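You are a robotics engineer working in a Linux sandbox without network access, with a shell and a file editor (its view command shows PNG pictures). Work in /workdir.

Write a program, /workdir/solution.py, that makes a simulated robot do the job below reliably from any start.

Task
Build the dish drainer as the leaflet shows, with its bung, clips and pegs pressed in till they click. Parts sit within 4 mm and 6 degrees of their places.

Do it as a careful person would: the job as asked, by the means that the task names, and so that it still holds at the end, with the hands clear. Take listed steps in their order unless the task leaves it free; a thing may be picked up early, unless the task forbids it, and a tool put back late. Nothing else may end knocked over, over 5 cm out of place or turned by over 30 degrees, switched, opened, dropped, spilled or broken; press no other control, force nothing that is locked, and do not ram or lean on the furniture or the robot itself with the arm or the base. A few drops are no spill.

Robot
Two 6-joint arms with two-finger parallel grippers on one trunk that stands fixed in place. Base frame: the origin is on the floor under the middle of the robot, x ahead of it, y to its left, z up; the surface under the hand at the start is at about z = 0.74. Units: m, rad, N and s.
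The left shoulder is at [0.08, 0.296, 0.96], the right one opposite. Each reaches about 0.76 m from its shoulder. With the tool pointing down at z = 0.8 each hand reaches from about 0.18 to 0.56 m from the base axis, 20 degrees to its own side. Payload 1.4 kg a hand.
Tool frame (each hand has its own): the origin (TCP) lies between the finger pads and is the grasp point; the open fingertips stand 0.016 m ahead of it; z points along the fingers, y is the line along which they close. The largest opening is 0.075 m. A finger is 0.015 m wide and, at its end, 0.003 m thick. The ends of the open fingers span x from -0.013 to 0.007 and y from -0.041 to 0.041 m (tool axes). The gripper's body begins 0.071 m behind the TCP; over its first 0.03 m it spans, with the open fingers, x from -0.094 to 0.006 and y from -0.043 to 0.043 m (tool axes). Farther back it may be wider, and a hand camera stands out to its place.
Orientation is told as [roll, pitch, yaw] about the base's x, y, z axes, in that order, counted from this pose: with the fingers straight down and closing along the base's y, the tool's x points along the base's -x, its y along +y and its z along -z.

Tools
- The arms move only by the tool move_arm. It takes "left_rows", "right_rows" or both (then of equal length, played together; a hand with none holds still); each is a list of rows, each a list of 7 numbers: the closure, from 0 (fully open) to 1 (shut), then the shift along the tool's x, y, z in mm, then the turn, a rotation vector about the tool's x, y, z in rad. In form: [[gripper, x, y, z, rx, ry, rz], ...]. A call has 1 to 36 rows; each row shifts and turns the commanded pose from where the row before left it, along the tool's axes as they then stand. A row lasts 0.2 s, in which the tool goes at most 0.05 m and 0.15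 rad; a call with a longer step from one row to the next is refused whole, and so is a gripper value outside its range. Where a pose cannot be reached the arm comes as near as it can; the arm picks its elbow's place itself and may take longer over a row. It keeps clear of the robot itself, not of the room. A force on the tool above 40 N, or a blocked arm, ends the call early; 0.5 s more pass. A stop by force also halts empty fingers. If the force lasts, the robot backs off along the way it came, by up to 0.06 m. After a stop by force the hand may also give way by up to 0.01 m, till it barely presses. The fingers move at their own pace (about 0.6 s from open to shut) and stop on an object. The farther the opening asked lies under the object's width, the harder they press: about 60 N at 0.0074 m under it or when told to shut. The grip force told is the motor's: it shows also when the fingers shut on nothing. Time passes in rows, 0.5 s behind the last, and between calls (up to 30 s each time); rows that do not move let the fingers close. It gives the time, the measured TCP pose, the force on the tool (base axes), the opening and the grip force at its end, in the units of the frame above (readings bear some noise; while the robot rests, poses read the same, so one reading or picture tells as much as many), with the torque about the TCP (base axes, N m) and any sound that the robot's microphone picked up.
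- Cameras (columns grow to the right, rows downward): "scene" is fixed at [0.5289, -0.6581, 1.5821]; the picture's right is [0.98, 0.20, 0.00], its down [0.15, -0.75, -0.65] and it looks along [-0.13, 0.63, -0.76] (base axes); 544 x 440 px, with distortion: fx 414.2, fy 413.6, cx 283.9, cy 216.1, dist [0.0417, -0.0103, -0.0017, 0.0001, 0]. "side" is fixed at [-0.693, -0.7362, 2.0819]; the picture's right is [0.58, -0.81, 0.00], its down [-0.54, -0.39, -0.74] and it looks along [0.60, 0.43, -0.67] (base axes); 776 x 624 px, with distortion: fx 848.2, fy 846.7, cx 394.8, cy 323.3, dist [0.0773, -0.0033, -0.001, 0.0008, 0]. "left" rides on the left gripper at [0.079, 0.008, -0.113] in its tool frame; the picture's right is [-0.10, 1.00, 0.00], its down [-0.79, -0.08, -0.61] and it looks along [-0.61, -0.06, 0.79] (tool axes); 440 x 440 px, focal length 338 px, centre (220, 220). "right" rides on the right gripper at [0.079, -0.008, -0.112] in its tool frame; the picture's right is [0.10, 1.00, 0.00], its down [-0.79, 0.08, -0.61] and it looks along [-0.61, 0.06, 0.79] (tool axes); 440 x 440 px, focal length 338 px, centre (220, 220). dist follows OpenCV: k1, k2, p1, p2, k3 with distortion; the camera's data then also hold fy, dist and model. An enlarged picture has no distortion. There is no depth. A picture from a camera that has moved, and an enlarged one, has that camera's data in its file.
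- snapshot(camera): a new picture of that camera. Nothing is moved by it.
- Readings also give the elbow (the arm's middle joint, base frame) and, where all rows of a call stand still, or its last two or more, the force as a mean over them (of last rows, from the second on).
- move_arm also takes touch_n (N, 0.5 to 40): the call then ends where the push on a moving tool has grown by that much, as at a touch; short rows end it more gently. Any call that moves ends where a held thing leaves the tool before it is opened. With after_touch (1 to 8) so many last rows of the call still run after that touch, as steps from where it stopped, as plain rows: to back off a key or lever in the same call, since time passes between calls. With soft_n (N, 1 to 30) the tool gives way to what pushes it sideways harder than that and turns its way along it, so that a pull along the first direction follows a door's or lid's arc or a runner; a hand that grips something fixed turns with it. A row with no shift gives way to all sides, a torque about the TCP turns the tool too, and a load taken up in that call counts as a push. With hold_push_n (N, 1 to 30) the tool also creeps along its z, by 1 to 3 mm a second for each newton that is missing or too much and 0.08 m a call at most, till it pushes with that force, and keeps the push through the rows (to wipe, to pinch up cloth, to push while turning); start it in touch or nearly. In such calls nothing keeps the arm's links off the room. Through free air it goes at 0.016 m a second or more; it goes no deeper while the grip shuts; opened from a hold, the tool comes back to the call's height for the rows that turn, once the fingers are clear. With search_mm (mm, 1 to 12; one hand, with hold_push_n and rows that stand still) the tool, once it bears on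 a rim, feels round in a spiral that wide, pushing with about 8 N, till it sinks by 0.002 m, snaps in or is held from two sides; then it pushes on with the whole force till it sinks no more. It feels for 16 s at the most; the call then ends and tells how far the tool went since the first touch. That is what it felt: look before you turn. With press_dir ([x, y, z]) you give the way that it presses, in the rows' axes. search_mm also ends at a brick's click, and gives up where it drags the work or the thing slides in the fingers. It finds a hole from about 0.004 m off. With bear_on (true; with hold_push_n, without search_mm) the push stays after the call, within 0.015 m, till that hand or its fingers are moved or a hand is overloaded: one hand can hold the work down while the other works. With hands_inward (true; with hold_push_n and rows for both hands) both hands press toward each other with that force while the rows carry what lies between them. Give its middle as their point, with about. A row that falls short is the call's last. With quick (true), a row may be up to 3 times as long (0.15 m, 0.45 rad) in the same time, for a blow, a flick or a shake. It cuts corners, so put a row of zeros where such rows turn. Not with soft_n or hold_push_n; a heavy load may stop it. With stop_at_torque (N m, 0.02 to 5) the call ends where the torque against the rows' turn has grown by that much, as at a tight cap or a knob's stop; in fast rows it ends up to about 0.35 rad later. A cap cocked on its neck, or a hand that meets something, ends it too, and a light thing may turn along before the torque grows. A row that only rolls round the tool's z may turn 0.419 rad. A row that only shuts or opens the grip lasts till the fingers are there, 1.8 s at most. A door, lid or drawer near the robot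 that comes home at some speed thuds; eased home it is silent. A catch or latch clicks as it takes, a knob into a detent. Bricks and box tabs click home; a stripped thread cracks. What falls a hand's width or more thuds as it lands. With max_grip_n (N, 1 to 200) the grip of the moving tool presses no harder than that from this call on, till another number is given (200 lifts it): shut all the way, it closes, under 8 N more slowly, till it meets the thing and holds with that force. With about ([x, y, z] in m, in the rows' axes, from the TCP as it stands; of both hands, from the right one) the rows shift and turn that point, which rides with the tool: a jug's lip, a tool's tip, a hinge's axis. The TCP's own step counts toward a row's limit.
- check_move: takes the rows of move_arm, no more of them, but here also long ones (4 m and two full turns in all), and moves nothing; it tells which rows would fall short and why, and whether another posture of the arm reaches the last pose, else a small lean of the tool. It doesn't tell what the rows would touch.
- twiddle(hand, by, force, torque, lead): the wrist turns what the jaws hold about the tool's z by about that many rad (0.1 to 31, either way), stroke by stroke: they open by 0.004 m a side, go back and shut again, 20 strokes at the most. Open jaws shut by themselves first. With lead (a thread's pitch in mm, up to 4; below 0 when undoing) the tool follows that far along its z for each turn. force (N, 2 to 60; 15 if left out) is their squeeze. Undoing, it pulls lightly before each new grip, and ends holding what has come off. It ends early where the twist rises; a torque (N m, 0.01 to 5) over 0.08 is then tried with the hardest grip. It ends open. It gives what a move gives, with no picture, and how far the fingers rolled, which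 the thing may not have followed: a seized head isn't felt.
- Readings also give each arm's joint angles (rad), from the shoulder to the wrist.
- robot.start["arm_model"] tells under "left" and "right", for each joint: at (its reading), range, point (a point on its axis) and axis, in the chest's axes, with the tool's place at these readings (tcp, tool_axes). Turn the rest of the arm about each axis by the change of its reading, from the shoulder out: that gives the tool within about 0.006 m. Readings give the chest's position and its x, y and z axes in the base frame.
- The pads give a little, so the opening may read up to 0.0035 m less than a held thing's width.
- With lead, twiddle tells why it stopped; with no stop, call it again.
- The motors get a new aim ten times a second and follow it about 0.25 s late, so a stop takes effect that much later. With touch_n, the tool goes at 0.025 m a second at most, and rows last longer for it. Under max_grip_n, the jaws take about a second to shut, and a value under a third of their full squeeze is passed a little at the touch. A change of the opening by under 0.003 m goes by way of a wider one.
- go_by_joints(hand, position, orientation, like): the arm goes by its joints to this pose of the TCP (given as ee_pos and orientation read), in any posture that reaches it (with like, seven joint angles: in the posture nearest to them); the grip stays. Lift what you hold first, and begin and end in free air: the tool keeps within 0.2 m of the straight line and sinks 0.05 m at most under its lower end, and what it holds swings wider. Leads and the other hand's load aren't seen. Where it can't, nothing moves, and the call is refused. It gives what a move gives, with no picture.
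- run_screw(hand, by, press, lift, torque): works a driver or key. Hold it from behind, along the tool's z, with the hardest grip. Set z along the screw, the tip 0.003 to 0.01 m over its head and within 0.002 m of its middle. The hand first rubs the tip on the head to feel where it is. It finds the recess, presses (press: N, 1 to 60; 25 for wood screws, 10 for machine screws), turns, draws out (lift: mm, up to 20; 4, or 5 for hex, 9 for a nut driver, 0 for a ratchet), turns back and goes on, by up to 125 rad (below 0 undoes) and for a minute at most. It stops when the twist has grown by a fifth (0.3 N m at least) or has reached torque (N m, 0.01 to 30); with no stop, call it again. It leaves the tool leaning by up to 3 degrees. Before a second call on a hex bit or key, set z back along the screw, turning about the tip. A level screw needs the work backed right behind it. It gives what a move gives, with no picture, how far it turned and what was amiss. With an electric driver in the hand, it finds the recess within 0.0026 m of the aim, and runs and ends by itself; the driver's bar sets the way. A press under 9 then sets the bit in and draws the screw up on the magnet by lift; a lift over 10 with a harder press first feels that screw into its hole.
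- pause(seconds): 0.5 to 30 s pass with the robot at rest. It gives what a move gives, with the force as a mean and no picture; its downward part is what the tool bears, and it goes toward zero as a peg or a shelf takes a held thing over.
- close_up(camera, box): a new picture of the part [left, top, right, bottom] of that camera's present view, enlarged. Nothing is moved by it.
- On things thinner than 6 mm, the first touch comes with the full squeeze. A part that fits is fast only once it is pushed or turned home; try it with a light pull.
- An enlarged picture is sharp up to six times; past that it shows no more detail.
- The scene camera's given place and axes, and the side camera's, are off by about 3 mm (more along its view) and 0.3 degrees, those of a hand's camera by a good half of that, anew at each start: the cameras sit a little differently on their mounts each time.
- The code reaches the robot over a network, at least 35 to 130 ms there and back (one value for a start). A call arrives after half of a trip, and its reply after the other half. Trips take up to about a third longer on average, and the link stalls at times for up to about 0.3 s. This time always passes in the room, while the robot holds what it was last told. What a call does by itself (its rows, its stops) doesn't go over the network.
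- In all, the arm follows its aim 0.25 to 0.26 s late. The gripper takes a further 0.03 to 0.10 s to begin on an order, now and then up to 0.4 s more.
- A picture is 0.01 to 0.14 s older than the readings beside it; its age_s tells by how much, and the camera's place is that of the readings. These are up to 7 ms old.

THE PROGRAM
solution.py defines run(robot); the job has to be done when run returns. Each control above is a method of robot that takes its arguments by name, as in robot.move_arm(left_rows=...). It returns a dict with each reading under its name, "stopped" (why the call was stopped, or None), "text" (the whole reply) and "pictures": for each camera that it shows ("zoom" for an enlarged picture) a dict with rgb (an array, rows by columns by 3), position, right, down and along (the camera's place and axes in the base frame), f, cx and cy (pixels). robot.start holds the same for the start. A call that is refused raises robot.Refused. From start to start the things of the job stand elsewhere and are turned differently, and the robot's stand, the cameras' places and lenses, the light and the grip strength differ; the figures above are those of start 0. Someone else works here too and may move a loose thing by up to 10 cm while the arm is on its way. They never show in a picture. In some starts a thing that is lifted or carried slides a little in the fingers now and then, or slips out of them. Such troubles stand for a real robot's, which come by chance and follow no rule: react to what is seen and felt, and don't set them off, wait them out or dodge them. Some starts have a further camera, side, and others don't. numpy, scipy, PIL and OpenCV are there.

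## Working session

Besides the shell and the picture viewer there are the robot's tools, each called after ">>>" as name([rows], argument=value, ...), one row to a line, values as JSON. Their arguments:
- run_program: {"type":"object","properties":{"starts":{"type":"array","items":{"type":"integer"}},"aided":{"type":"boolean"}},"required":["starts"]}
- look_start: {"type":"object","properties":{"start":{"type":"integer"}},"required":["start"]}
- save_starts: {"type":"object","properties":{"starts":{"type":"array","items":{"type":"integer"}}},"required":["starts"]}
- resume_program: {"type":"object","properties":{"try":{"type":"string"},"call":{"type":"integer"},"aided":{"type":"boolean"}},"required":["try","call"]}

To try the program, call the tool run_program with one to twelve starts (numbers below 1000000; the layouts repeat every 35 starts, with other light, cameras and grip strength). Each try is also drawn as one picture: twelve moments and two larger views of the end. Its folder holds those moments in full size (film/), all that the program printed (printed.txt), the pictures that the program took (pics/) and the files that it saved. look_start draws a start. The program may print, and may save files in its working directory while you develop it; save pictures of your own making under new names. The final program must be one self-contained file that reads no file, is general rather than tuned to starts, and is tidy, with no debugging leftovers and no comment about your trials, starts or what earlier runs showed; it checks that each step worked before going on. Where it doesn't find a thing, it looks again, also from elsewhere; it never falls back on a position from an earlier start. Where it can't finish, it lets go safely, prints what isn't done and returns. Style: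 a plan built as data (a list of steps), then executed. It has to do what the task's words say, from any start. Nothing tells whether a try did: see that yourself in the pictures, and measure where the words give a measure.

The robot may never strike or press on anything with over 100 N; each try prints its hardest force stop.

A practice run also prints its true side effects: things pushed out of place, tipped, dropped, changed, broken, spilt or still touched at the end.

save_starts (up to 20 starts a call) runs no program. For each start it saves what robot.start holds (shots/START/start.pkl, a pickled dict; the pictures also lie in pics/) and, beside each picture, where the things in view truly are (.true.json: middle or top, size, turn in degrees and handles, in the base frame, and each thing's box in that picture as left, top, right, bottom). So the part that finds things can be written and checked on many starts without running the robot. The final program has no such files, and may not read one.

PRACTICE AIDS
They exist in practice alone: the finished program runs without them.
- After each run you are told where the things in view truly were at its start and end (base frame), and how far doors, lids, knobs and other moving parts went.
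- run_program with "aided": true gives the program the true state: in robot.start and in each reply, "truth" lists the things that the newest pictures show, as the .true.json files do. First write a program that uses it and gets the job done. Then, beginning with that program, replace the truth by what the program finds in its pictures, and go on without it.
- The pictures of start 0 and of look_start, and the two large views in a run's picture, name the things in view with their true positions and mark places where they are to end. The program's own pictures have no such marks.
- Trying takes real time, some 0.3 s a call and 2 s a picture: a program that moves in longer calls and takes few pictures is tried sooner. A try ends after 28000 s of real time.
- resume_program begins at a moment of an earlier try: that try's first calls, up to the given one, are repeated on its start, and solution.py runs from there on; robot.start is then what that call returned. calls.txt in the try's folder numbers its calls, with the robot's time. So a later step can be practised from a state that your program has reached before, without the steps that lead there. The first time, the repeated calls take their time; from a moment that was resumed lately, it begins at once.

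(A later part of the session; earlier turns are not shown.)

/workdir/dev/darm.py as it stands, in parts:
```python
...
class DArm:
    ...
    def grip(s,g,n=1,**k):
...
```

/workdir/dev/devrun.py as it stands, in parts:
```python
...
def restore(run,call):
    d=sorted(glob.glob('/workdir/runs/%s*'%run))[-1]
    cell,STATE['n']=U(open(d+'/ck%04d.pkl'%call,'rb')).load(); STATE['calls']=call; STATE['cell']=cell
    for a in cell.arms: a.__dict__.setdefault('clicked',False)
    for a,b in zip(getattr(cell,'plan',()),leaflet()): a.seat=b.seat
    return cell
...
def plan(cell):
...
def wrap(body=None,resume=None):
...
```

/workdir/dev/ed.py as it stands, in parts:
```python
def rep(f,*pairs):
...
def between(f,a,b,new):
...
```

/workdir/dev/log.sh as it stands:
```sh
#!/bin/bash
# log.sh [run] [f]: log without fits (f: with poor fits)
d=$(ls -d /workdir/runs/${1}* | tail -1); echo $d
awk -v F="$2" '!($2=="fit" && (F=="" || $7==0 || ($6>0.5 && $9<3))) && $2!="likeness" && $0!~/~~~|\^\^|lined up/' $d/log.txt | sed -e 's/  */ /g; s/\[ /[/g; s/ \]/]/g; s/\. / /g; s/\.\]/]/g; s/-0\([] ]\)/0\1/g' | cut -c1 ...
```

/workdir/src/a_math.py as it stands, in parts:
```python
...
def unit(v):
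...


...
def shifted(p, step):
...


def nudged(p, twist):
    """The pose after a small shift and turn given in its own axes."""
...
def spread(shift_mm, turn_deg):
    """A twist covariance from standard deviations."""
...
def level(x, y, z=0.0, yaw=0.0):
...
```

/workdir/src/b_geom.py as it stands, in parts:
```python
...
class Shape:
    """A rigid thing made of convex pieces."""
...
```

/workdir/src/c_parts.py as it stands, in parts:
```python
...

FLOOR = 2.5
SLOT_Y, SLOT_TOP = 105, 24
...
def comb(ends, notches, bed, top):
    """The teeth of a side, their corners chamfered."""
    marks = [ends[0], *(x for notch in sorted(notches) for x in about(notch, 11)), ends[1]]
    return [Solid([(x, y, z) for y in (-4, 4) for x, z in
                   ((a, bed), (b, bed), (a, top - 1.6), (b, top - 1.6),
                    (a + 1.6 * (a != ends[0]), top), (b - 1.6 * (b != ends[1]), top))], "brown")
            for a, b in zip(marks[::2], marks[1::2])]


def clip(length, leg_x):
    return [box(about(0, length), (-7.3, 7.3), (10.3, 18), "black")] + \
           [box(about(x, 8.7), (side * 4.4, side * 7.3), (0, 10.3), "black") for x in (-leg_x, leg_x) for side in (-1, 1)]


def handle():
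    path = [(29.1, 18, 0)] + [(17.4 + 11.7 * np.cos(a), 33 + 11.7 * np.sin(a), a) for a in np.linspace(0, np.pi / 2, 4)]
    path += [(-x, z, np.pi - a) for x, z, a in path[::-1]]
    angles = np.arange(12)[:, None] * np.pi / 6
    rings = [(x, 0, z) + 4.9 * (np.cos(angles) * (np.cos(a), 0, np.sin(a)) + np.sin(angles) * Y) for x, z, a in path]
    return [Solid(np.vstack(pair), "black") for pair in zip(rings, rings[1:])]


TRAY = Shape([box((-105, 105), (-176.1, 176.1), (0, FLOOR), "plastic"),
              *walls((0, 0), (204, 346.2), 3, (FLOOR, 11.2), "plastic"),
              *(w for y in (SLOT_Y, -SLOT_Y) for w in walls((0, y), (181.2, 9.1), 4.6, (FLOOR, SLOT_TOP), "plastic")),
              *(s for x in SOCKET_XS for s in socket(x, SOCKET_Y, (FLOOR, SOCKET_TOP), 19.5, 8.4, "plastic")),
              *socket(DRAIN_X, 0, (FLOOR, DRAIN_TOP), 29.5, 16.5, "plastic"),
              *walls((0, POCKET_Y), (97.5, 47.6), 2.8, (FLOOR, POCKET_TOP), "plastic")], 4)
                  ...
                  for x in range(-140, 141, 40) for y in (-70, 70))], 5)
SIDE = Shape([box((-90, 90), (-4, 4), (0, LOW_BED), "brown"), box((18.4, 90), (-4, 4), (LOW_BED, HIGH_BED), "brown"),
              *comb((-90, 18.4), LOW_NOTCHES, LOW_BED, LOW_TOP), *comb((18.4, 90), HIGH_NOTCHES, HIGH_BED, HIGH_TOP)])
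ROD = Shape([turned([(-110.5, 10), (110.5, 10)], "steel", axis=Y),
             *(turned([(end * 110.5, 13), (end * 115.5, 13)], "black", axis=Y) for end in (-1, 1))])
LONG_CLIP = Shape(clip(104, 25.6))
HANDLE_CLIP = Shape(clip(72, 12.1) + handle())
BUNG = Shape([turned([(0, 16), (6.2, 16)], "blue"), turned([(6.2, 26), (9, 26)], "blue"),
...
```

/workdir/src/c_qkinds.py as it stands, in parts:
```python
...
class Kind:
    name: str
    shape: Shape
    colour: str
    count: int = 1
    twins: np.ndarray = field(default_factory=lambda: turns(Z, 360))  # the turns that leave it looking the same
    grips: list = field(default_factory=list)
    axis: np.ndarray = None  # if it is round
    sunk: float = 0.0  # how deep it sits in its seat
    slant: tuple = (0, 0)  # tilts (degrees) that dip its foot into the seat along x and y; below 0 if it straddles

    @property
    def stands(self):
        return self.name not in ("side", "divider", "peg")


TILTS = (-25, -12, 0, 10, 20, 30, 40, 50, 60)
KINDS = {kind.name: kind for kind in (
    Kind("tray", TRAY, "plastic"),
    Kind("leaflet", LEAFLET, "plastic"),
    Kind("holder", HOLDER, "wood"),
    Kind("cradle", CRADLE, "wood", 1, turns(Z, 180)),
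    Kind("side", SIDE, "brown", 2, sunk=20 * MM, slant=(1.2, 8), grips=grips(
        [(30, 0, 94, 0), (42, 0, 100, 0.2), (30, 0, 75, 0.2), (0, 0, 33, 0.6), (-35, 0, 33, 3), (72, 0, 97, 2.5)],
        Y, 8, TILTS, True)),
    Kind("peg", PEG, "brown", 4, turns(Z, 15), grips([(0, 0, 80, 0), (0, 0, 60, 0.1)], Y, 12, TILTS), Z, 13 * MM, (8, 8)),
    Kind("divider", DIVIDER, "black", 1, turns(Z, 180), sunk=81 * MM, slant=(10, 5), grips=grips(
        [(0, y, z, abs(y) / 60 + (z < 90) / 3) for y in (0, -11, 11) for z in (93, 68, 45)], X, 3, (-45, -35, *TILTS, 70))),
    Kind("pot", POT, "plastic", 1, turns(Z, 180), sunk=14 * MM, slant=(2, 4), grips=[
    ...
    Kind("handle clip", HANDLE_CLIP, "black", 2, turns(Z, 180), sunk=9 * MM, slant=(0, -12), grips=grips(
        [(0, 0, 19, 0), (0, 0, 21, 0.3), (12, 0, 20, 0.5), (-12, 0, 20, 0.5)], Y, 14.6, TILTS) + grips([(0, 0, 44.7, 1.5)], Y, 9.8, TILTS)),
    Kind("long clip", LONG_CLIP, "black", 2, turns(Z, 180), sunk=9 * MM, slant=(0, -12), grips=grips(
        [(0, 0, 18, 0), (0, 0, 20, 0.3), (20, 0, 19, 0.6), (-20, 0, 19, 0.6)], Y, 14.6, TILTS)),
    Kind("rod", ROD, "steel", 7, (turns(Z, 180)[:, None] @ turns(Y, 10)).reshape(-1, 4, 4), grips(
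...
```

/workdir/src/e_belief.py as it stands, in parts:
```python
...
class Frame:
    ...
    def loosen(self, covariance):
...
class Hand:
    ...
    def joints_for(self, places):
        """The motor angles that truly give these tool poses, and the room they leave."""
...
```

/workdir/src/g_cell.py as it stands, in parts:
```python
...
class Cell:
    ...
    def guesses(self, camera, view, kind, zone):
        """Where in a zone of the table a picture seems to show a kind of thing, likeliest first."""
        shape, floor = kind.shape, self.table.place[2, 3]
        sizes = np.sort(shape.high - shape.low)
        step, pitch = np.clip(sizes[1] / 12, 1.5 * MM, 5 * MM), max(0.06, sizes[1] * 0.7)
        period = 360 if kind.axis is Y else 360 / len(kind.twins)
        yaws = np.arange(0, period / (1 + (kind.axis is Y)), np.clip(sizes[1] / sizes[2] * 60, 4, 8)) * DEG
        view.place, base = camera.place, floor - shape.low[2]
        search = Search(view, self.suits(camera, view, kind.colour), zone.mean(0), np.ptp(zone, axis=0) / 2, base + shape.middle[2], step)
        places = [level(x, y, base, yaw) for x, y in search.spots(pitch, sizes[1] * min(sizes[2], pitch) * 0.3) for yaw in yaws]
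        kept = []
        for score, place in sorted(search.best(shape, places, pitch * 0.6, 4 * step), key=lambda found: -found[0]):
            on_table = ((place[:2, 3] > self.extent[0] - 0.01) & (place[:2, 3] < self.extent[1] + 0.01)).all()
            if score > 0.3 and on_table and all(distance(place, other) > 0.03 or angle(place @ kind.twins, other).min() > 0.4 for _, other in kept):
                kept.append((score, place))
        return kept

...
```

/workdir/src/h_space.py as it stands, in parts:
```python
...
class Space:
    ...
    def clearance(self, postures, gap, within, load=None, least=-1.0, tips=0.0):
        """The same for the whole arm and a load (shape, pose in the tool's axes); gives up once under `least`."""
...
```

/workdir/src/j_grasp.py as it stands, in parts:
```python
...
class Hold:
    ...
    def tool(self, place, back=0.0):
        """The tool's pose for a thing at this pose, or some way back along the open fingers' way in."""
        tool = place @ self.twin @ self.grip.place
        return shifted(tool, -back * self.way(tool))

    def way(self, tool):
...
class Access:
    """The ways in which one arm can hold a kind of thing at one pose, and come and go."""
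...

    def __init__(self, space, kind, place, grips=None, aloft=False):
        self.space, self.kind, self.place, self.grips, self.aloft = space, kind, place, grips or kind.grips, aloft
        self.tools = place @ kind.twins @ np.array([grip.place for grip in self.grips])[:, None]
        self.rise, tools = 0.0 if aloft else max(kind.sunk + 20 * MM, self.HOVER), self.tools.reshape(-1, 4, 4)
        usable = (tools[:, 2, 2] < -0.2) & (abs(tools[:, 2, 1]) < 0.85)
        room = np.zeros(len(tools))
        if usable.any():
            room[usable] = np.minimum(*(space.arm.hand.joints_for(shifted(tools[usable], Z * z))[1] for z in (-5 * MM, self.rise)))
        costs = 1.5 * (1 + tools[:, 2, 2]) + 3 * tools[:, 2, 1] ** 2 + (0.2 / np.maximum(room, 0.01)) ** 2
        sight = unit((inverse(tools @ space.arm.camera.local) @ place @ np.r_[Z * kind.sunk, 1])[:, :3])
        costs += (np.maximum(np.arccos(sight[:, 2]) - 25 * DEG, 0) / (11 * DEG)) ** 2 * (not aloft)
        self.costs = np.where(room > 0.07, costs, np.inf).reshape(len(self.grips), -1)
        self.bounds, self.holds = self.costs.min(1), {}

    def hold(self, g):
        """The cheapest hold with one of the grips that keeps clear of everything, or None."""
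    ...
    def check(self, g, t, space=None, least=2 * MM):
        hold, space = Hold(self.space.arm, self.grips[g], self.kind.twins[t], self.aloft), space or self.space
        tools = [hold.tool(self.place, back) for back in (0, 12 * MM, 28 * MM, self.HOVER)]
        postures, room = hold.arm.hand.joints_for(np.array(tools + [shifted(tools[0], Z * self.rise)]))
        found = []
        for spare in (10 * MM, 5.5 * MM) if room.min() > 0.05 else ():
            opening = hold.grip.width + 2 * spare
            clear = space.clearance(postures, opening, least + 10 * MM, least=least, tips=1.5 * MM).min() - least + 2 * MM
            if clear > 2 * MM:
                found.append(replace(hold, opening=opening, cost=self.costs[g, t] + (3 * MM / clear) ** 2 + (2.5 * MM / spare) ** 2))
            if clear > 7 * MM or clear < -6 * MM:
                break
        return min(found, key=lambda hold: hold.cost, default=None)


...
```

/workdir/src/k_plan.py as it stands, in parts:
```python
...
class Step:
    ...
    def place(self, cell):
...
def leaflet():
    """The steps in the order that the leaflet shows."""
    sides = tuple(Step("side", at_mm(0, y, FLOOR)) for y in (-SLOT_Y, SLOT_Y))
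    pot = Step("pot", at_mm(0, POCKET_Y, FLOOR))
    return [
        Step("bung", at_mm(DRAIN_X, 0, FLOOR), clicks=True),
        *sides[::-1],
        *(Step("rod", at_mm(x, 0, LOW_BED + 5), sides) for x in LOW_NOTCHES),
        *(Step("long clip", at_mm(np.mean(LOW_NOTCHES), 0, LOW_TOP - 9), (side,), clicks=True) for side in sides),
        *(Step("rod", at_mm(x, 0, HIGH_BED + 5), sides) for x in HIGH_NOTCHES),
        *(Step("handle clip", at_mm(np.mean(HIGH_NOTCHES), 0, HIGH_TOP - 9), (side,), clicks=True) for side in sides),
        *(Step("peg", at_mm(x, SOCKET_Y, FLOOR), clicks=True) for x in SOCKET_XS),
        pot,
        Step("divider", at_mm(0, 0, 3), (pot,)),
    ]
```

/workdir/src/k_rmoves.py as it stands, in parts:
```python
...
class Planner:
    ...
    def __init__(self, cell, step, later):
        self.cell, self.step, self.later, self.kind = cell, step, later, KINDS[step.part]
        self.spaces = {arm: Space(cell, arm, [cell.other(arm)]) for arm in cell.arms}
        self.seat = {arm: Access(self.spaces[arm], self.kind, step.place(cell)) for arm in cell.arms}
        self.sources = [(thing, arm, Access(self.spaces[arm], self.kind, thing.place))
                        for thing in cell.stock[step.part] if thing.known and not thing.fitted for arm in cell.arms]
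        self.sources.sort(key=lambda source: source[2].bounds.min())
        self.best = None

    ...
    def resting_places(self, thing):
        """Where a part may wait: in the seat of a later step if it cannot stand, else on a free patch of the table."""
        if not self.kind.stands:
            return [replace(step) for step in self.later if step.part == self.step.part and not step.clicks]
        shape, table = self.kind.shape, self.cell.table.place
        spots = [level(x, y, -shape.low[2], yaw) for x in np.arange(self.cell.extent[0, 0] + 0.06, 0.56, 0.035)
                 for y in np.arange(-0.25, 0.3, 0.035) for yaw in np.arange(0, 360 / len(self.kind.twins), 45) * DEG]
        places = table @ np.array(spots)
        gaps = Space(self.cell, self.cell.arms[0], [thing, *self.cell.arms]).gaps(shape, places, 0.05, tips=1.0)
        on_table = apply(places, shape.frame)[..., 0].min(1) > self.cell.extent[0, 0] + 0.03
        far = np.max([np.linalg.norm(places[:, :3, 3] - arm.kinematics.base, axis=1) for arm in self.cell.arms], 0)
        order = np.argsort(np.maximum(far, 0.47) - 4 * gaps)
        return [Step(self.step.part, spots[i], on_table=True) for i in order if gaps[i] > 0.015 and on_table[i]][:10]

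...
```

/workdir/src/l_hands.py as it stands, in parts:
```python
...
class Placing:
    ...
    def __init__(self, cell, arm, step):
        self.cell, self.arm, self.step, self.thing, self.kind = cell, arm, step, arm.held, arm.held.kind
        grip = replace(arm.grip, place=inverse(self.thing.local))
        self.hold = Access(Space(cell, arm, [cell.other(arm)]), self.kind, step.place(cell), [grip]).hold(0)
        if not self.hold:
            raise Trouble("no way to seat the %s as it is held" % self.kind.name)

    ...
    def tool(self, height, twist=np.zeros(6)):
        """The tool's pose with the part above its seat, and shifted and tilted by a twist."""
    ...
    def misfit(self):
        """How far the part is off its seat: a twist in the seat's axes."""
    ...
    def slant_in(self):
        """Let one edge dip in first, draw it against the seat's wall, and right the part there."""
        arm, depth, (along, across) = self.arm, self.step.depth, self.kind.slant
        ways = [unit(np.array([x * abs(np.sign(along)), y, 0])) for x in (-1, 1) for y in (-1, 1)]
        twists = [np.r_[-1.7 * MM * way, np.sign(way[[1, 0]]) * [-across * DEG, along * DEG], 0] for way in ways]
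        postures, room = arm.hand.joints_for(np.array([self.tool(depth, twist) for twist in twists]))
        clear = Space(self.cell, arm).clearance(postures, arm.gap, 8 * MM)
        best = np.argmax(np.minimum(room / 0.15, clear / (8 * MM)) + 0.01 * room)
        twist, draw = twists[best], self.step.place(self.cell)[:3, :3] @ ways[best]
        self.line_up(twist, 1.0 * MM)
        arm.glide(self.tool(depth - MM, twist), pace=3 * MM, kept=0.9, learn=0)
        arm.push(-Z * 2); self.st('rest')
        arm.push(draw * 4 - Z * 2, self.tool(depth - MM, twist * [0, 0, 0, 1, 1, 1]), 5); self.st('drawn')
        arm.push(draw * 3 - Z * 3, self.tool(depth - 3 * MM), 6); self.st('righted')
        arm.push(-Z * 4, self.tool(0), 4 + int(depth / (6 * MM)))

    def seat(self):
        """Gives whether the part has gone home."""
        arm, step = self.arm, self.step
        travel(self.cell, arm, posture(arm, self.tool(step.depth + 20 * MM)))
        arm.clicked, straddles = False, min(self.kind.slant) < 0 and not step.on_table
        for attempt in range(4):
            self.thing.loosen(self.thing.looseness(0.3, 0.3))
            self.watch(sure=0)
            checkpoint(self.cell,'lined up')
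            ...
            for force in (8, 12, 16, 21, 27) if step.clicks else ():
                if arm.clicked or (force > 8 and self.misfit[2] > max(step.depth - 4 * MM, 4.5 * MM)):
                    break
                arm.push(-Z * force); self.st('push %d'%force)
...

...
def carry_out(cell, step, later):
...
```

```bash
cd /workdir/dev && python3 - <<'EOF'
from ed import *
between('src/c_parts.py','FLOOR = 2.5','BOARD,','''FLOOR = 5
SLOT_Y, SLOT_TOP = 105, 26
SOCKET_Y, SOCKET_XS, SOCKET_TOP = -147.1, (75, 25, -25, -75), 17.7
DRAIN_X, DRAIN_TOP = -45, 10.8
POCKET_Y, POCKET_TOP = 145.1, 19.2
LOW_NOTCHES, LOW_BED, LOW_TOP = (1, -25, -51, -77), 36.6, 49.4
HIGH_NOTCHES, HIGH_BED, HIGH_TOP = (78.2, 54.2, 30.2), 107, 120
CLIP_LEG = 9.4
''')
rep('src/c_parts.py','for y in (-4, 4) for x, z','for y in (-3.8, 3.8) for x, z','(-7.3, 7.3), (10.3, 18)','(-7.3, 7.3), (CLIP_LEG, 17.2)','(0, 10.3), "black")','(0, CLIP_LEG), "black")',
'(29.1, 18, 0)','(29.1, 17.2, 0)','33 + 11.7','32.3 + 11.7','(-176.1, 176.1), (0, FLOOR)','(-176.1, 176.1), (2.6, FLOOR)','(FLOOR, 11.2)','(FLOOR, 13.5)','19.5, 8.4','19.5, 8.6','29.5, 16.5','29.7, 16.3',
'box((-90, 90), (-4, 4), (0, LOW_BED), "brown"), box((18.4, 90), (-4, 4),','box((-90, 90), (-3.8, 3.8), (0, LOW_BED), "brown"), box((18.2, 90), (-3.8, 3.8),','comb((-90, 18.4)','comb((-90, 18.2)','comb((18.4, 90)','comb((18.2, 90)','clip(104, 25.6)','clip(104, 26)','clip(72, 12.1)','clip(72, 12)',
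'''TRAY = Shape([box(''','''TRAY = Shape([box((-100, 100), (-170, 170), (0, 2.6), "plastic"), box(''')
rep('src/c_parts.py','TRAY = Shape([box((-100, 100), (-170, 170), (0, 2.6), "plastic"), box(','TRAY = Shape([box(')
rep('src/g_cell.py','view.place, base = camera.place, floor - shape.low[2]','view.place, base = camera.place, floor + kind.standing')
rep('src/k_rmoves.py','level(x, y, -shape.low[2], yaw)','level(x, y, self.kind.standing, yaw)','Access(self.spaces[arm], self.kind, step.place(cell))','Access(self.spaces[arm], self.kind, step.place(cell), seat=True)')
rep('src/c_qkinds.py','''    @property
    def stands(self):''','''    @property
    def standing(self):
        """The height of its origin when it stands on the table."""
        return max(0.0, -self.shape.low[2])

    @property
    def straddles(self):
        return min(self.slant) < 0

    def slants(self):
        """The ways in which it can be drawn into its seat, each with the shift and tilt to start from."""
        along, across = self.slant
        ways = [unit(np.array([x, y, 0])) for x in ((-1, 1) if along else (0,)) for y in (-1, 1)]
        return [(way, np.r_[-1.7 * MM * way, np.sign(way[[1, 0]]) * [-across * DEG, along * DEG], 0]) for way in ways]

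    @property
    def stands(self):''','sunk=20 * MM, slant=(1.2','sunk=21 * MM, slant=(1.2','(0, 0, 44.7, 1.5)','(0, 0, 44, 1.5)',
'[(0, 0, 19, 0), (0, 0, 21, 0.3), (12, 0, 20, 0.5), (-12, 0, 20, 0.5)]','[(0, 0, 18, 0), (0, 0, 20, 0.3), (12, 0, 19, 0.5), (-12, 0, 19, 0.5)]',
'[(0, 0, 18, 0), (0, 0, 20, 0.3), (20, 0, 19, 0.6), (-20, 0, 19, 0.6)]','[(0, 0, 17, 0), (0, 0, 19, 0.3), (20, 0, 18, 0.6), (-20, 0, 18, 0.6)]')
rep('src/k_plan.py','LOW_TOP - 9','LOW_TOP - CLIP_LEG','HIGH_TOP - 9','HIGH_TOP - CLIP_LEG')
rep('src/j_grasp.py','''grips=None, aloft=False):
''','''grips=None, aloft=False, seat=False):
        self.slanted = [nudged(shifted(place, Z * kind.sunk), twist) for _, twist in kind.slants()] * (seat and kind.straddles)
''','''        found = []
''','''        found, shut = [], 1.0
        if self.slanted:
            tilted, spare = hold.arm.hand.joints_for(hold.tool(np.array(self.slanted)))
            room, shut = np.r_[room, spare + 0.02], space.clearance(tilted, hold.grip.width, 10 * MM).min()
''','''least=least, tips=1.5 * MM).min() - least + 2 * MM
''','''least=least, tips=1.5 * MM).min()
            clear = min(clear, shut) - least + 2 * MM
''','''        return shifted(tool, -back * self.way(tool))''','''        return shifted(tool, -back * self.way(tool)) if back else tool''')
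rep('src/l_hands.py','step.place(cell), [grip]).hold(0)','step.place(cell), [grip], seat=not step.on_table).hold(0)',
'''        arm, depth, (along, across) = self.arm, self.step.depth, self.kind.slant
        ways = [unit(np.array([x * abs(np.sign(along)), y, 0])) for x in (-1, 1) for y in (-1, 1)]
        twists = [np.r_[-1.7 * MM * way, np.sign(way[[1, 0]]) * [-across * DEG, along * DEG], 0] for way in ways]
''','''        arm, depth, (ways, twists) = self.arm, self.step.depth, zip(*self.kind.slants())
''','min(self.kind.slant) < 0 and','self.kind.straddles and',
'''                if arm.clicked or (force > 8 and self.misfit[2] > max(step.depth - 4 * MM, 4.5 * MM)):
''','''                if arm.clicked or abs(self.misfit[:2]).max() > 7 * MM or (force > 8 and self.misfit[2] > max(step.depth - 4 * MM, 4.5 * MM)):
''')
rep('dev/devrun.py','''    for a in cell.arms: a.__dict__''','''    for t in cell.things: t.shape=t.kind.shape
    for a in cell.arms: a.__dict__''')
EOF
cat > ../solution.py <<'EOF'
import sys; sys.path.insert(0,'/workdir/dev')
from devrun import *
@wrap(resume=('018',327))
def run(cell):
    PL=plan(cell)
    cell.tray.local=shifted(cell.tray.local,-Z*.0026); cell.tray.loosen(spread(.2,.02))
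    for t in cell.things:
        if t.parent is cell.tray: t.local=shifted(t.local,Z*.0026)
    for i,step in enumerate(PL): carry_out(cell,step,PL[i+1:])
EOF
```

```text
(no output)
```

>>> resume_program(try="runs/018_start0", call=327)

```text
start 0: the program ran to its end; ended at 789 s after 178 calls; force stops 0; side effects: none; picture: runs/019_start0/film.png
truly, at the start (base frame, m): rack side middle [0.535, -0.256, 0.808], turned -94.0 degrees; rack side middle [0.53, -0.321, 0.808], turned -94.0 degrees; rack rod middle [0.28, 0.392, 0.761], turned -81.0 degrees; rack rod middle [0.319, 0.398, 0.761], turned -81.0 degrees; rack rod middle [0.359, 0.404, 0.761], turned -81.0 degrees; rack rod middle [0.397, 0.41, 0.761], turned -81.0 degrees; rack rod middle [0.438, 0.416, 0.761], turned -81.0 degrees; rack rod middle [0.566, 0.386, 0.746], turned -91.0 degrees; rack rod middle [0.517, 0.428, 0.761], turned -81.0 degrees; cutlery pot middle [0.343, -0.243, 0.79], turned -28.0 degrees; pot divider middle [0.366, -0.37, 0.798], turned -94.0 degrees; drain bung middle [0.3, -0.131, 0.752], turned -123.0 degrees; long clip middle [0.249, 0.167, 0.749], turned 33.0 degrees; handle clip middle [0.328, 0.103, 0.765], turned 0.0 degrees; long clip middle [0.246, 0.001, 0.749], turned -12.0 degrees; handle clip middle [0.311, 0.016, 0.765], turned -3.0 degrees
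truly, at the end (base frame, m): rack side middle [0.459, -0.068, 0.805], turned -90.0 degrees; rack side middle [0.46, 0.14, 0.805], turned -90.0 degrees; rack rod middle [0.538, 0.034, 0.857], turned 90.0 degrees; rack rod middle [0.409, 0.035, 0.787], turned 90.0 degrees; rack rod middle [0.46, 0.035, 0.787], turned 90.0 degrees; rack rod middle [0.434, 0.035, 0.787], turned 90.0 degrees; rack rod middle [0.382, 0.035, 0.787], turned 90.0 degrees; rack rod middle [0.489, 0.035, 0.857], turned 90.0 degrees; rack rod middle [0.513, 0.04, 0.857], turned 90.0 degrees; cutlery pot middle [0.343, -0.243, 0.79], turned -28.0 degrees; pot divider middle [0.366, -0.37, 0.798], turned -94.0 degrees; drain bung middle [0.415, 0.035, 0.758], turned 87.0 degrees; long clip middle [0.422, 0.14, 0.795], turned 90.0 degrees; handle clip middle [0.514, 0.14, 0.882], turned 90.0 degrees; long clip middle [0.421, -0.068, 0.795], turned -90.0 degrees; handle clip middle [0.513, -0.065, 0.881], turned -90.0 degrees
lib.Trouble: not seated
```

```bash
cd /workdir && dev/log.sh | grep -v "at grip\|closed gap\|in hand"
```

```text
/workdir/runs/019_start0
[327] ===== long_clip1 left cost 1.5 [-20 0 18] lean 0 
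[342] line up [0.2 0.9 15.3] [11.6 0.3 0.4] F [-1.1 2.2 0.8]
[344] line up [0.6 -1.3 15.9] [12 -0.1 -0.1] F [0.2 0.1 0]
[346] rest [-0.2 -2.2 7.9] [12.1 -0.1 -0.1] F [0.5 1 2.9]
[347] drawn [-0.7 4.6 8.3] [13.1 0 -0.2] F [2 -3.6 1.2]
[348] righted [-0.7 4.6 7] [1.7 0.1 -0.6] F [-0.1 -3.3 3.5]
[349] >> ['heard: snap']
[349] down [-0.1 0 0.2] [0.3 0.1 -0.2] F [-1.6 0.6 5.3]
[354] left [-0.1 0 1] [-0.6 0.4 -0.5] F [-2.9 1.6 -0.9]
[354] CHECKPOINT done
[354] ===== rod0 left cost 1.3 [0 0 1] lean 15 
[370] line up [-2.8 -1.4 15.6] [0.1 0.6 0] F [-1.3 1.8 0.9]
[373] line up [-1.6 -0.2 17.9] [0 0.1 0.1] F [1.7 -0.2 0.4]
[376] line up [-0.9 0.2 20.2] [0.4 -0.2 0.2] F [0.1 0 0.3]
[378] down [-0.8 -1.7 -1.4] [0.4 0.1 0.1] F [1.1 -0.9 4.7]
[383] left [0.1 -1.1 0.6] [0.3 0 0.1] F [4.9 -3.7 -0.5]
[383] CHECKPOINT done
[383] ===== rod5 left cost 1.5 [0 0 1] lean 15 
[400] line up [-1.2 -1.8 18.8] [-0.1 0.2 0.2] F [-3.6 2.5 -1.3]
[403] line up [0.4 -1.3 20.9] [-0.1 -0.2 -0.1] F [0.4 -0.2 -0.8]
[406] line up [-0.7 -1.4 19.4] [-0.2 0.1 0.1] F [-0.4 0.1 0.6]
[409] line up [0.3 0 20.6] [0 -0.1 -0.1] F [1.1 0.5 0.3]
[411] down [-0.1 0.3 -2.2] [0.1 0 0] F [-5.4 2.7 3.6]
[416] left [-0.1 -0.4 0.1] [0.2 0 -0.1] F [-1.3 0.5 -2.4]
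[416] CHECKPOINT done
[416] ===== rod6 left cost 4.0 [0 -40 1] lean 15 
[433] line up [-1.3 -0.5 17.5] [-0.2 0.4 0.2] F [1.6 0.2 -0.2]
[436] line up [-0.4 -0.4 20] [-0.1 0.1 0.2] F [-2.2 1.8 -0.9]
[438] down [-0.5 0.2 -1.6] [0.1 0.1 0.2] F [-5 4.5 1.6]
[443] left [-0.5 -0.7 0] [0.1 0 0] F [-0.9 0.3 -0.1]
[443] CHECKPOINT done
[443] ===== handle_clip0 right cost 1.4 [-12 0 19] lean 30 
[459] line up [1.3 -5.3 14.6] [12.3 0.4 -0.1] F [-1.6 -0.6 0.5]
[462] line up [-0.1 -1.3 16.8] [12.2 -0.4 0.2] F [0 -0.3 1.1]
[464] rest [-0.5 0.1 7.9] [12 -0.1 0.1] F [-0.5 -0.4 4.2]
[465] drawn [-2.1 7.8 5.9] [12.9 0.3 0.5] F [-1.3 -3.3 1.2]
[466] righted [-1.4 7 0.9] [0.8 0.4 0.5] F [-1.9 -3.2 0.5]
[467] >> ['heard: snap']
[467] down [-0.6 0.8 -0.6] [-0.3 0.2 0.2] F [-0.2 -1.8 4.3]
[472] left [-0.5 1.3 -0.1] [-0.3 0.7 0.1] F [-0.6 0.6 -0.3]
[472] CHECKPOINT done
[472] ===== handle_clip1 left cost 1.1 [0 0 18] lean 20 
[488] line up [1.8 3.8 16.1] [-11.9 -0.4 -0.1] F [-0.5 -0.5 -0.3]
[491] line up [1.2 3.2 18.5] [-11.9 -0.3 0.1] F [0.4 -1.6 1.4]
[494] line up [-0.3 1.3 13.9] [-11.9 -0.1 0] F [-1.7 0 0.2]
[496] rest [-0.2 1.3 7.1] [-11.9 0.3 0.2] F [-1.4 -0.1 1.4]
[497] drawn [-2 -6 5.5] [-12.8 0.6 -0.1] F [2.9 2.4 1.8]
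[498] righted [-1.3 -5.7 0.3] [-0.7 0.4 -0.3] F [-2 1.7 -0.2]
[499] down [-0.2 -1.5 -1.3] [-0.3 0.2 0.2] F [-1.2 1.3 4.1]
[500] >> ['heard: snap']
[500] push 8 [-0.6 0.5 -2.6] [0.3 0.3 0.1] F [1.3 0.3 6.7]
[501] >> ['heard: pop']
[505] left [-0.4 4.7 -1.5] [1.5 0.6 0.3] F [-0.1 1 -1.1]
Traceback (most recent call last):
 File "solution.py", line 9, in run
 for i,step in enumerate(PL): carry_out(cell,step,PL[i+1:])
 File "/workdir/src/l_hands.py", line 195, in carry_out
 raise Trouble("not seated")
lib.Trouble: not seated
[505] CHECKPOINT end
[505] real time 471 cpu 28
```

```bash
cd /workdir && ls && wc -l src/*.py dev/*.py && cat solution.py && cat src/l_hands.py
```

```text
dev
pics
runs
shots
solution.py
src
start0
   198 src/a_math.py
    98 src/b_geom.py
    94 src/c_parts.py
    80 src/c_qkinds.py
   231 src/d_vision.py
    79 src/d_wfind.py
   151 src/e_belief.py
   164 src/f_arm.py
   179 src/g_cell.py
    91 src/h_space.py
   119 src/i_survey.py
    79 src/j_grasp.py
    43 src/k_plan.py
    98 src/k_rmoves.py
   198 src/l_hands.py
   107 dev/base.py
    11 dev/cmp.py
    74 dev/darm.py
    81 dev/devrun.py
     9 dev/ed.py
     5 dev/lib.py
   133 dev/models.py
    14 dev/mont.py
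    11 dev/refit.py
    17 dev/show.py
    25 dev/t_b1.py
    30 dev/t_cal.py
    26 dev/t_find.py
     9 dev/t_map.py
    15 dev/t_plan.py
    15 dev/t_rod.py
    15 dev/t_why.py
    12 dev/tr.py
  2511 total
import sys; sys.path.insert(0,'/workdir/dev')
from devrun import *
@wrap(resume=('018',327))
def run(cell):
    PL=plan(cell)
    cell.tray.local=shifted(cell.tray.local,-Z*.0026); cell.tray.loosen(spread(.2,.02))
    for t in cell.things:
        if t.parent is cell.tray: t.local=shifted(t.local,Z*.0026)
    for i,step in enumerate(PL): carry_out(cell,step,PL[i+1:])

# ---------------------------------------------------------------- taking things and putting them in place

class Lost(Trouble):
    """A thing is not where it was believed to be."""


def posture(arm, tool):
    postures, room = arm.hand.joints_for(tool[None])
    if room[0] < 0.02:
        raise Trouble("out of the %s arm's reach" % arm.name)
    return postures[0]


def grasp(cell, thing, hold):
    """Close the fingers on a thing, looking at it on the way."""
    arm, name = hold.arm, thing.kind.name
    arm.set_gap(hold.opening)
    travel(cell, arm, posture(arm, hold.tool(thing.place, Access.HOVER)))
    thing.loosen(thing.looseness(1.5, 1))
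    if not cell.look(arm.camera, [thing], tries=3):
        raise Lost("the %s is not where it was" % name)
    arm.settle(hold.tool(thing.place, 28 * MM), hold.way(hold.tool(thing.place)))
    for _ in range(3):
        arm.glide(hold.tool(thing.place), pace=8 * MM, kept=0.8, learn=0.5)
        if not cell.look(arm.camera, [thing]):
            raise Lost("the %s is not between the fingers" % name)
        say('at grip',tw(difference(arm.hand.place,hold.tool(thing.place))))
        if distance(arm.hand.place, hold.tool(thing.place)) < 2.5 * MM:
            break
    arm.set_gap(0)
    say('closed gap %.1f'%(arm.gap*1e3),arm.reply[arm.name+'_grasp_force'],tw(difference(arm.hand.place,hold.tool(thing.place))))
    if not -4.5 * MM < arm.gap - hold.grip.width < 2 * MM:
        raise Lost("the fingers missed the %s" % name)
    tool = nudged(hold.grip.place, difference(hold.tool(thing.place), arm.hand.place) * [1, 0, 1, 0, 1, 0])
    thing.reset(arm.hand, inverse(tool), np.zeros((6, 6)))
    thing.loosen(thing.looseness(np.array([1.5, 0.6, 1.5]), np.array([1, 2, 1])))
    arm.held, arm.grip = thing, hold.grip


def check_hold(cell, arm):
    if not cell.look(arm.camera, [arm.held], tries=3):
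        raise Lost("the %s is not in the hand" % arm.held.kind.name)
    say('in hand',tw(difference(arm.grip.place,inverse(arm.held.local))),'gap %.1f'%(arm.gap*1e3))


def pick(cell, thing, hold):
    """Take a thing and lift it clear of what it stood in."""
    grasp(cell, thing, hold)
    hold.arm.shift(Z * (thing.kind.sunk + 20 * MM), pace=8 * MM, learn=0)
    check_hold(cell, hold.arm)


def hand_over(cell, place, give, take):
    giver, thing = give.arm, give.arm.held
    travel(cell, giver, posture(giver, give.tool(place)))
    check_hold(cell, giver)
    grasp(cell, thing, replace(take, twin=inverse(give.twin) @ take.twin))
    giver.set_gap(give.opening)
    giver.held = None
    giver.shift(-giver.hand.place[:3, 2] * Access.HOVER, pace=10 * MM)
    thing.loosen(thing.looseness(1, 1))
    check_hold(cell, take.arm)


class Placing:
    """Puts the part that an arm holds into a step's seat."""

    def __init__(self, cell, arm, step):
        self.cell, self.arm, self.step, self.thing, self.kind = cell, arm, step, arm.held, arm.held.kind
        grip = replace(arm.grip, place=inverse(self.thing.local))
        self.hold = Access(Space(cell, arm, [cell.other(arm)]), self.kind, step.place(cell), [grip], seat=not step.on_table).hold(0)
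        if not self.hold:
            raise Trouble("no way to seat the %s as it is held" % self.kind.name)

    def st(self,n): say(n,tw(self.misfit),'F',self.arm.force)

    def tool(self, height, twist=np.zeros(6)):
        """The tool's pose with the part above its seat, and shifted and tilted by a twist."""
        return nudged(self.step.place(self.cell), twist + np.r_[Z * height, 0, 0, 0]) @ self.hold.twin @ inverse(self.thing.local)

    @property
    def misfit(self):
        """How far the part is off its seat: a twist in the seat's axes."""
        return difference(self.step.place(self.cell), self.thing.place @ inverse(self.hold.twin))

    def watch(self, sure=0.45 * MM):
        """Measure the part and what is to carry it, with one camera after another till both are known well enough."""
        cell, step, thing, seen = self.cell, self.step, self.thing, False
        points = np.vstack([thing.corners, apply(step.place(cell), thing.shape.frame)])
        points = np.vstack([points + d * 0.04 for d in (X, -X, Y, -Y)])
        witnesses = [] if step.on_table else list(dict.fromkeys([cell.tray, *step.carriers(cell)]))
        if self.arm.held:
            thing.loosen(thing.looseness(np.array([0.6, 0.05, 0.6]), np.array([0.1, 0.6, 0.1])))
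        for camera in (self.arm.camera, *cell.cameras):
            seen |= thing in cell.look(camera, witnesses + [thing], points)
            doubt = max(np.diag(cell.belief.doubt(thing, carrier)[1])[:2].max() for carrier in step.carriers(cell))
            if seen and (np.sqrt(doubt) < sure or step.on_table or camera is not self.arm.camera):
                break
        return seen

    def line_up(self, twist, within):
        """Bring the part to just above its seat, judged by the cameras."""
        for attempt in range(4):
            self.arm.settle(self.tool(self.step.depth + 7 * MM, twist), -Z)
            if not self.watch():
                raise Lost("the %s has moved in the fingers" % self.kind.name)
            self.st('line up')
            if abs(self.misfit - twist)[:2].max() < within + 0.2 * MM * attempt:
                break

    def drop_in(self):
        self.line_up(np.zeros(6), 3 * MM if self.step.on_table else 0.7 * MM)
        self.arm.shift(-Z * self.misfit[2], pace=4 * MM, kept=0.9, learn=0)
        self.arm.push(-Z * 4)

    def slant_in(self):
        """Let one edge dip in first, draw it against the seat's wall, and right the part there."""
        arm, depth, (ways, twists) = self.arm, self.step.depth, zip(*self.kind.slants())
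        postures, room = arm.hand.joints_for(np.array([self.tool(depth, twist) for twist in twists]))
        clear = Space(self.cell, arm).clearance(postures, arm.gap, 8 * MM)
        best = np.argmax(np.minimum(room / 0.15, clear / (8 * MM)) + 0.01 * room)
        twist, draw = twists[best], self.step.place(self.cell)[:3, :3] @ ways[best]
        self.line_up(twist, 1.0 * MM)
        arm.glide(self.tool(depth - MM, twist), pace=3 * MM, kept=0.9, learn=0)
        arm.push(-Z * 2); self.st('rest')
        arm.push(draw * 4 - Z * 2, self.tool(depth - MM, twist * [0, 0, 0, 1, 1, 1]), 5); self.st('drawn')
        arm.push(draw * 3 - Z * 3, self.tool(depth - 3 * MM), 6); self.st('righted')
        arm.push(-Z * 4, self.tool(0), 4 + int(depth / (6 * MM)))

    def seat(self):
        """Gives whether the part has gone home."""
        arm, step = self.arm, self.step
        travel(self.cell, arm, posture(arm, self.tool(step.depth + 20 * MM)))
        arm.clicked, straddles = False, self.kind.straddles and not step.on_table
        for attempt in range(4):
            self.thing.loosen(self.thing.looseness(0.3, 0.3))
            self.watch(sure=0)
            checkpoint(self.cell,'lined up')
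            self.slant_in() if straddles or (attempt and any(self.kind.slant)) else self.drop_in()
            self.st('down')
            for force in (8, 12, 16, 21, 27) if step.clicks else ():
                if arm.clicked or abs(self.misfit[:2]).max() > 7 * MM or (force > 8 and self.misfit[2] > max(step.depth - 4 * MM, 4.5 * MM)):
                    break
                arm.push(-Z * force); self.st('push %d'%force)
            home = arm.clicked if step.clicks else self.misfit[2] < 3.5 * MM
            arm.push(-Z * 0.5, rows=4)
            if home:
                return True
            arm.glide(self.tool(step.depth + 12 * MM), pace=6 * MM, learn=0)
        return False

    def let_go(self):
        """Gives whether the part is then seen in its seat."""
        cell, arm, thing, step = self.cell, self.arm, self.thing, self.step
        arm.set_gap(self.hold.opening)
        arm.held = None
        thing.reset(step.carriers(cell)[0], inverse(step.carriers(cell)[0].place) @ step.place(cell) @ self.hold.twin, np.zeros((6, 6)))
        thing.loosen(thing.looseness(2, 2))
        arm.shift(-self.hold.way(arm.hand.place) * Access.HOVER, pace=8 * MM, learn=0)
        seen = self.watch(sure=0); self.st('left')
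        off = self.misfit
        thing.rename(inverse(self.hold.twin))
        thing.hand_to(cell.table if step.on_table else cell.tray)
        return seen and np.linalg.norm(off[:3]) < 3.5 * MM


def put(cell, arm, step):
    placing = Placing(cell, arm, step)
    if not placing.seat():
        raise Trouble("does not go in")
    if not placing.let_go():
        return False
    if not step.on_table:
        play = spread(np.array([0.5, 1.5 if step.part == "rod" else 0.4, 0.4]), np.array([1, 0.2, 0.3]))
        carrier = step.carriers(cell)[0]
        cell.belief.learn(placing.thing, carrier, inverse(carrier.place) @ step.place(cell), np.linalg.inv(play))
    return True


def carry_out(cell, step, later):
    while not step.thing:
        move = Planner(cell, step, later).move()
        if not move:
            raise Trouble("no %s within reach" % step.part)
        thing, arm = move.thing, move.take.arm
        say('=====',tag(thing),arm.name,'cost %.1f'%move.cost,((move.take.grip.place@PAD)[:3,3]*1e3).round(),'lean %.0f'%(np.arccos(-move.take.tool(thing.place)[2,2])/DEG),'relay' if move.goal is not step else 'handover' if move.meeting else '')
        park(cell, cell.other(arm), [thing.middle, move.goal.place(cell)[:3, 3]])
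        pick(cell, thing, move.take)
        if move.meeting:
            hand_over(cell, *move.meeting)
            park(cell, arm, [step.place(cell)[:3, 3]])
            arm = cell.other(arm)
        if not put(cell, arm, move.goal):
            raise Trouble("not seated")
        if move.goal is step:
            step.thing, thing.fitted = thing, True
        checkpoint(cell,'done')
```

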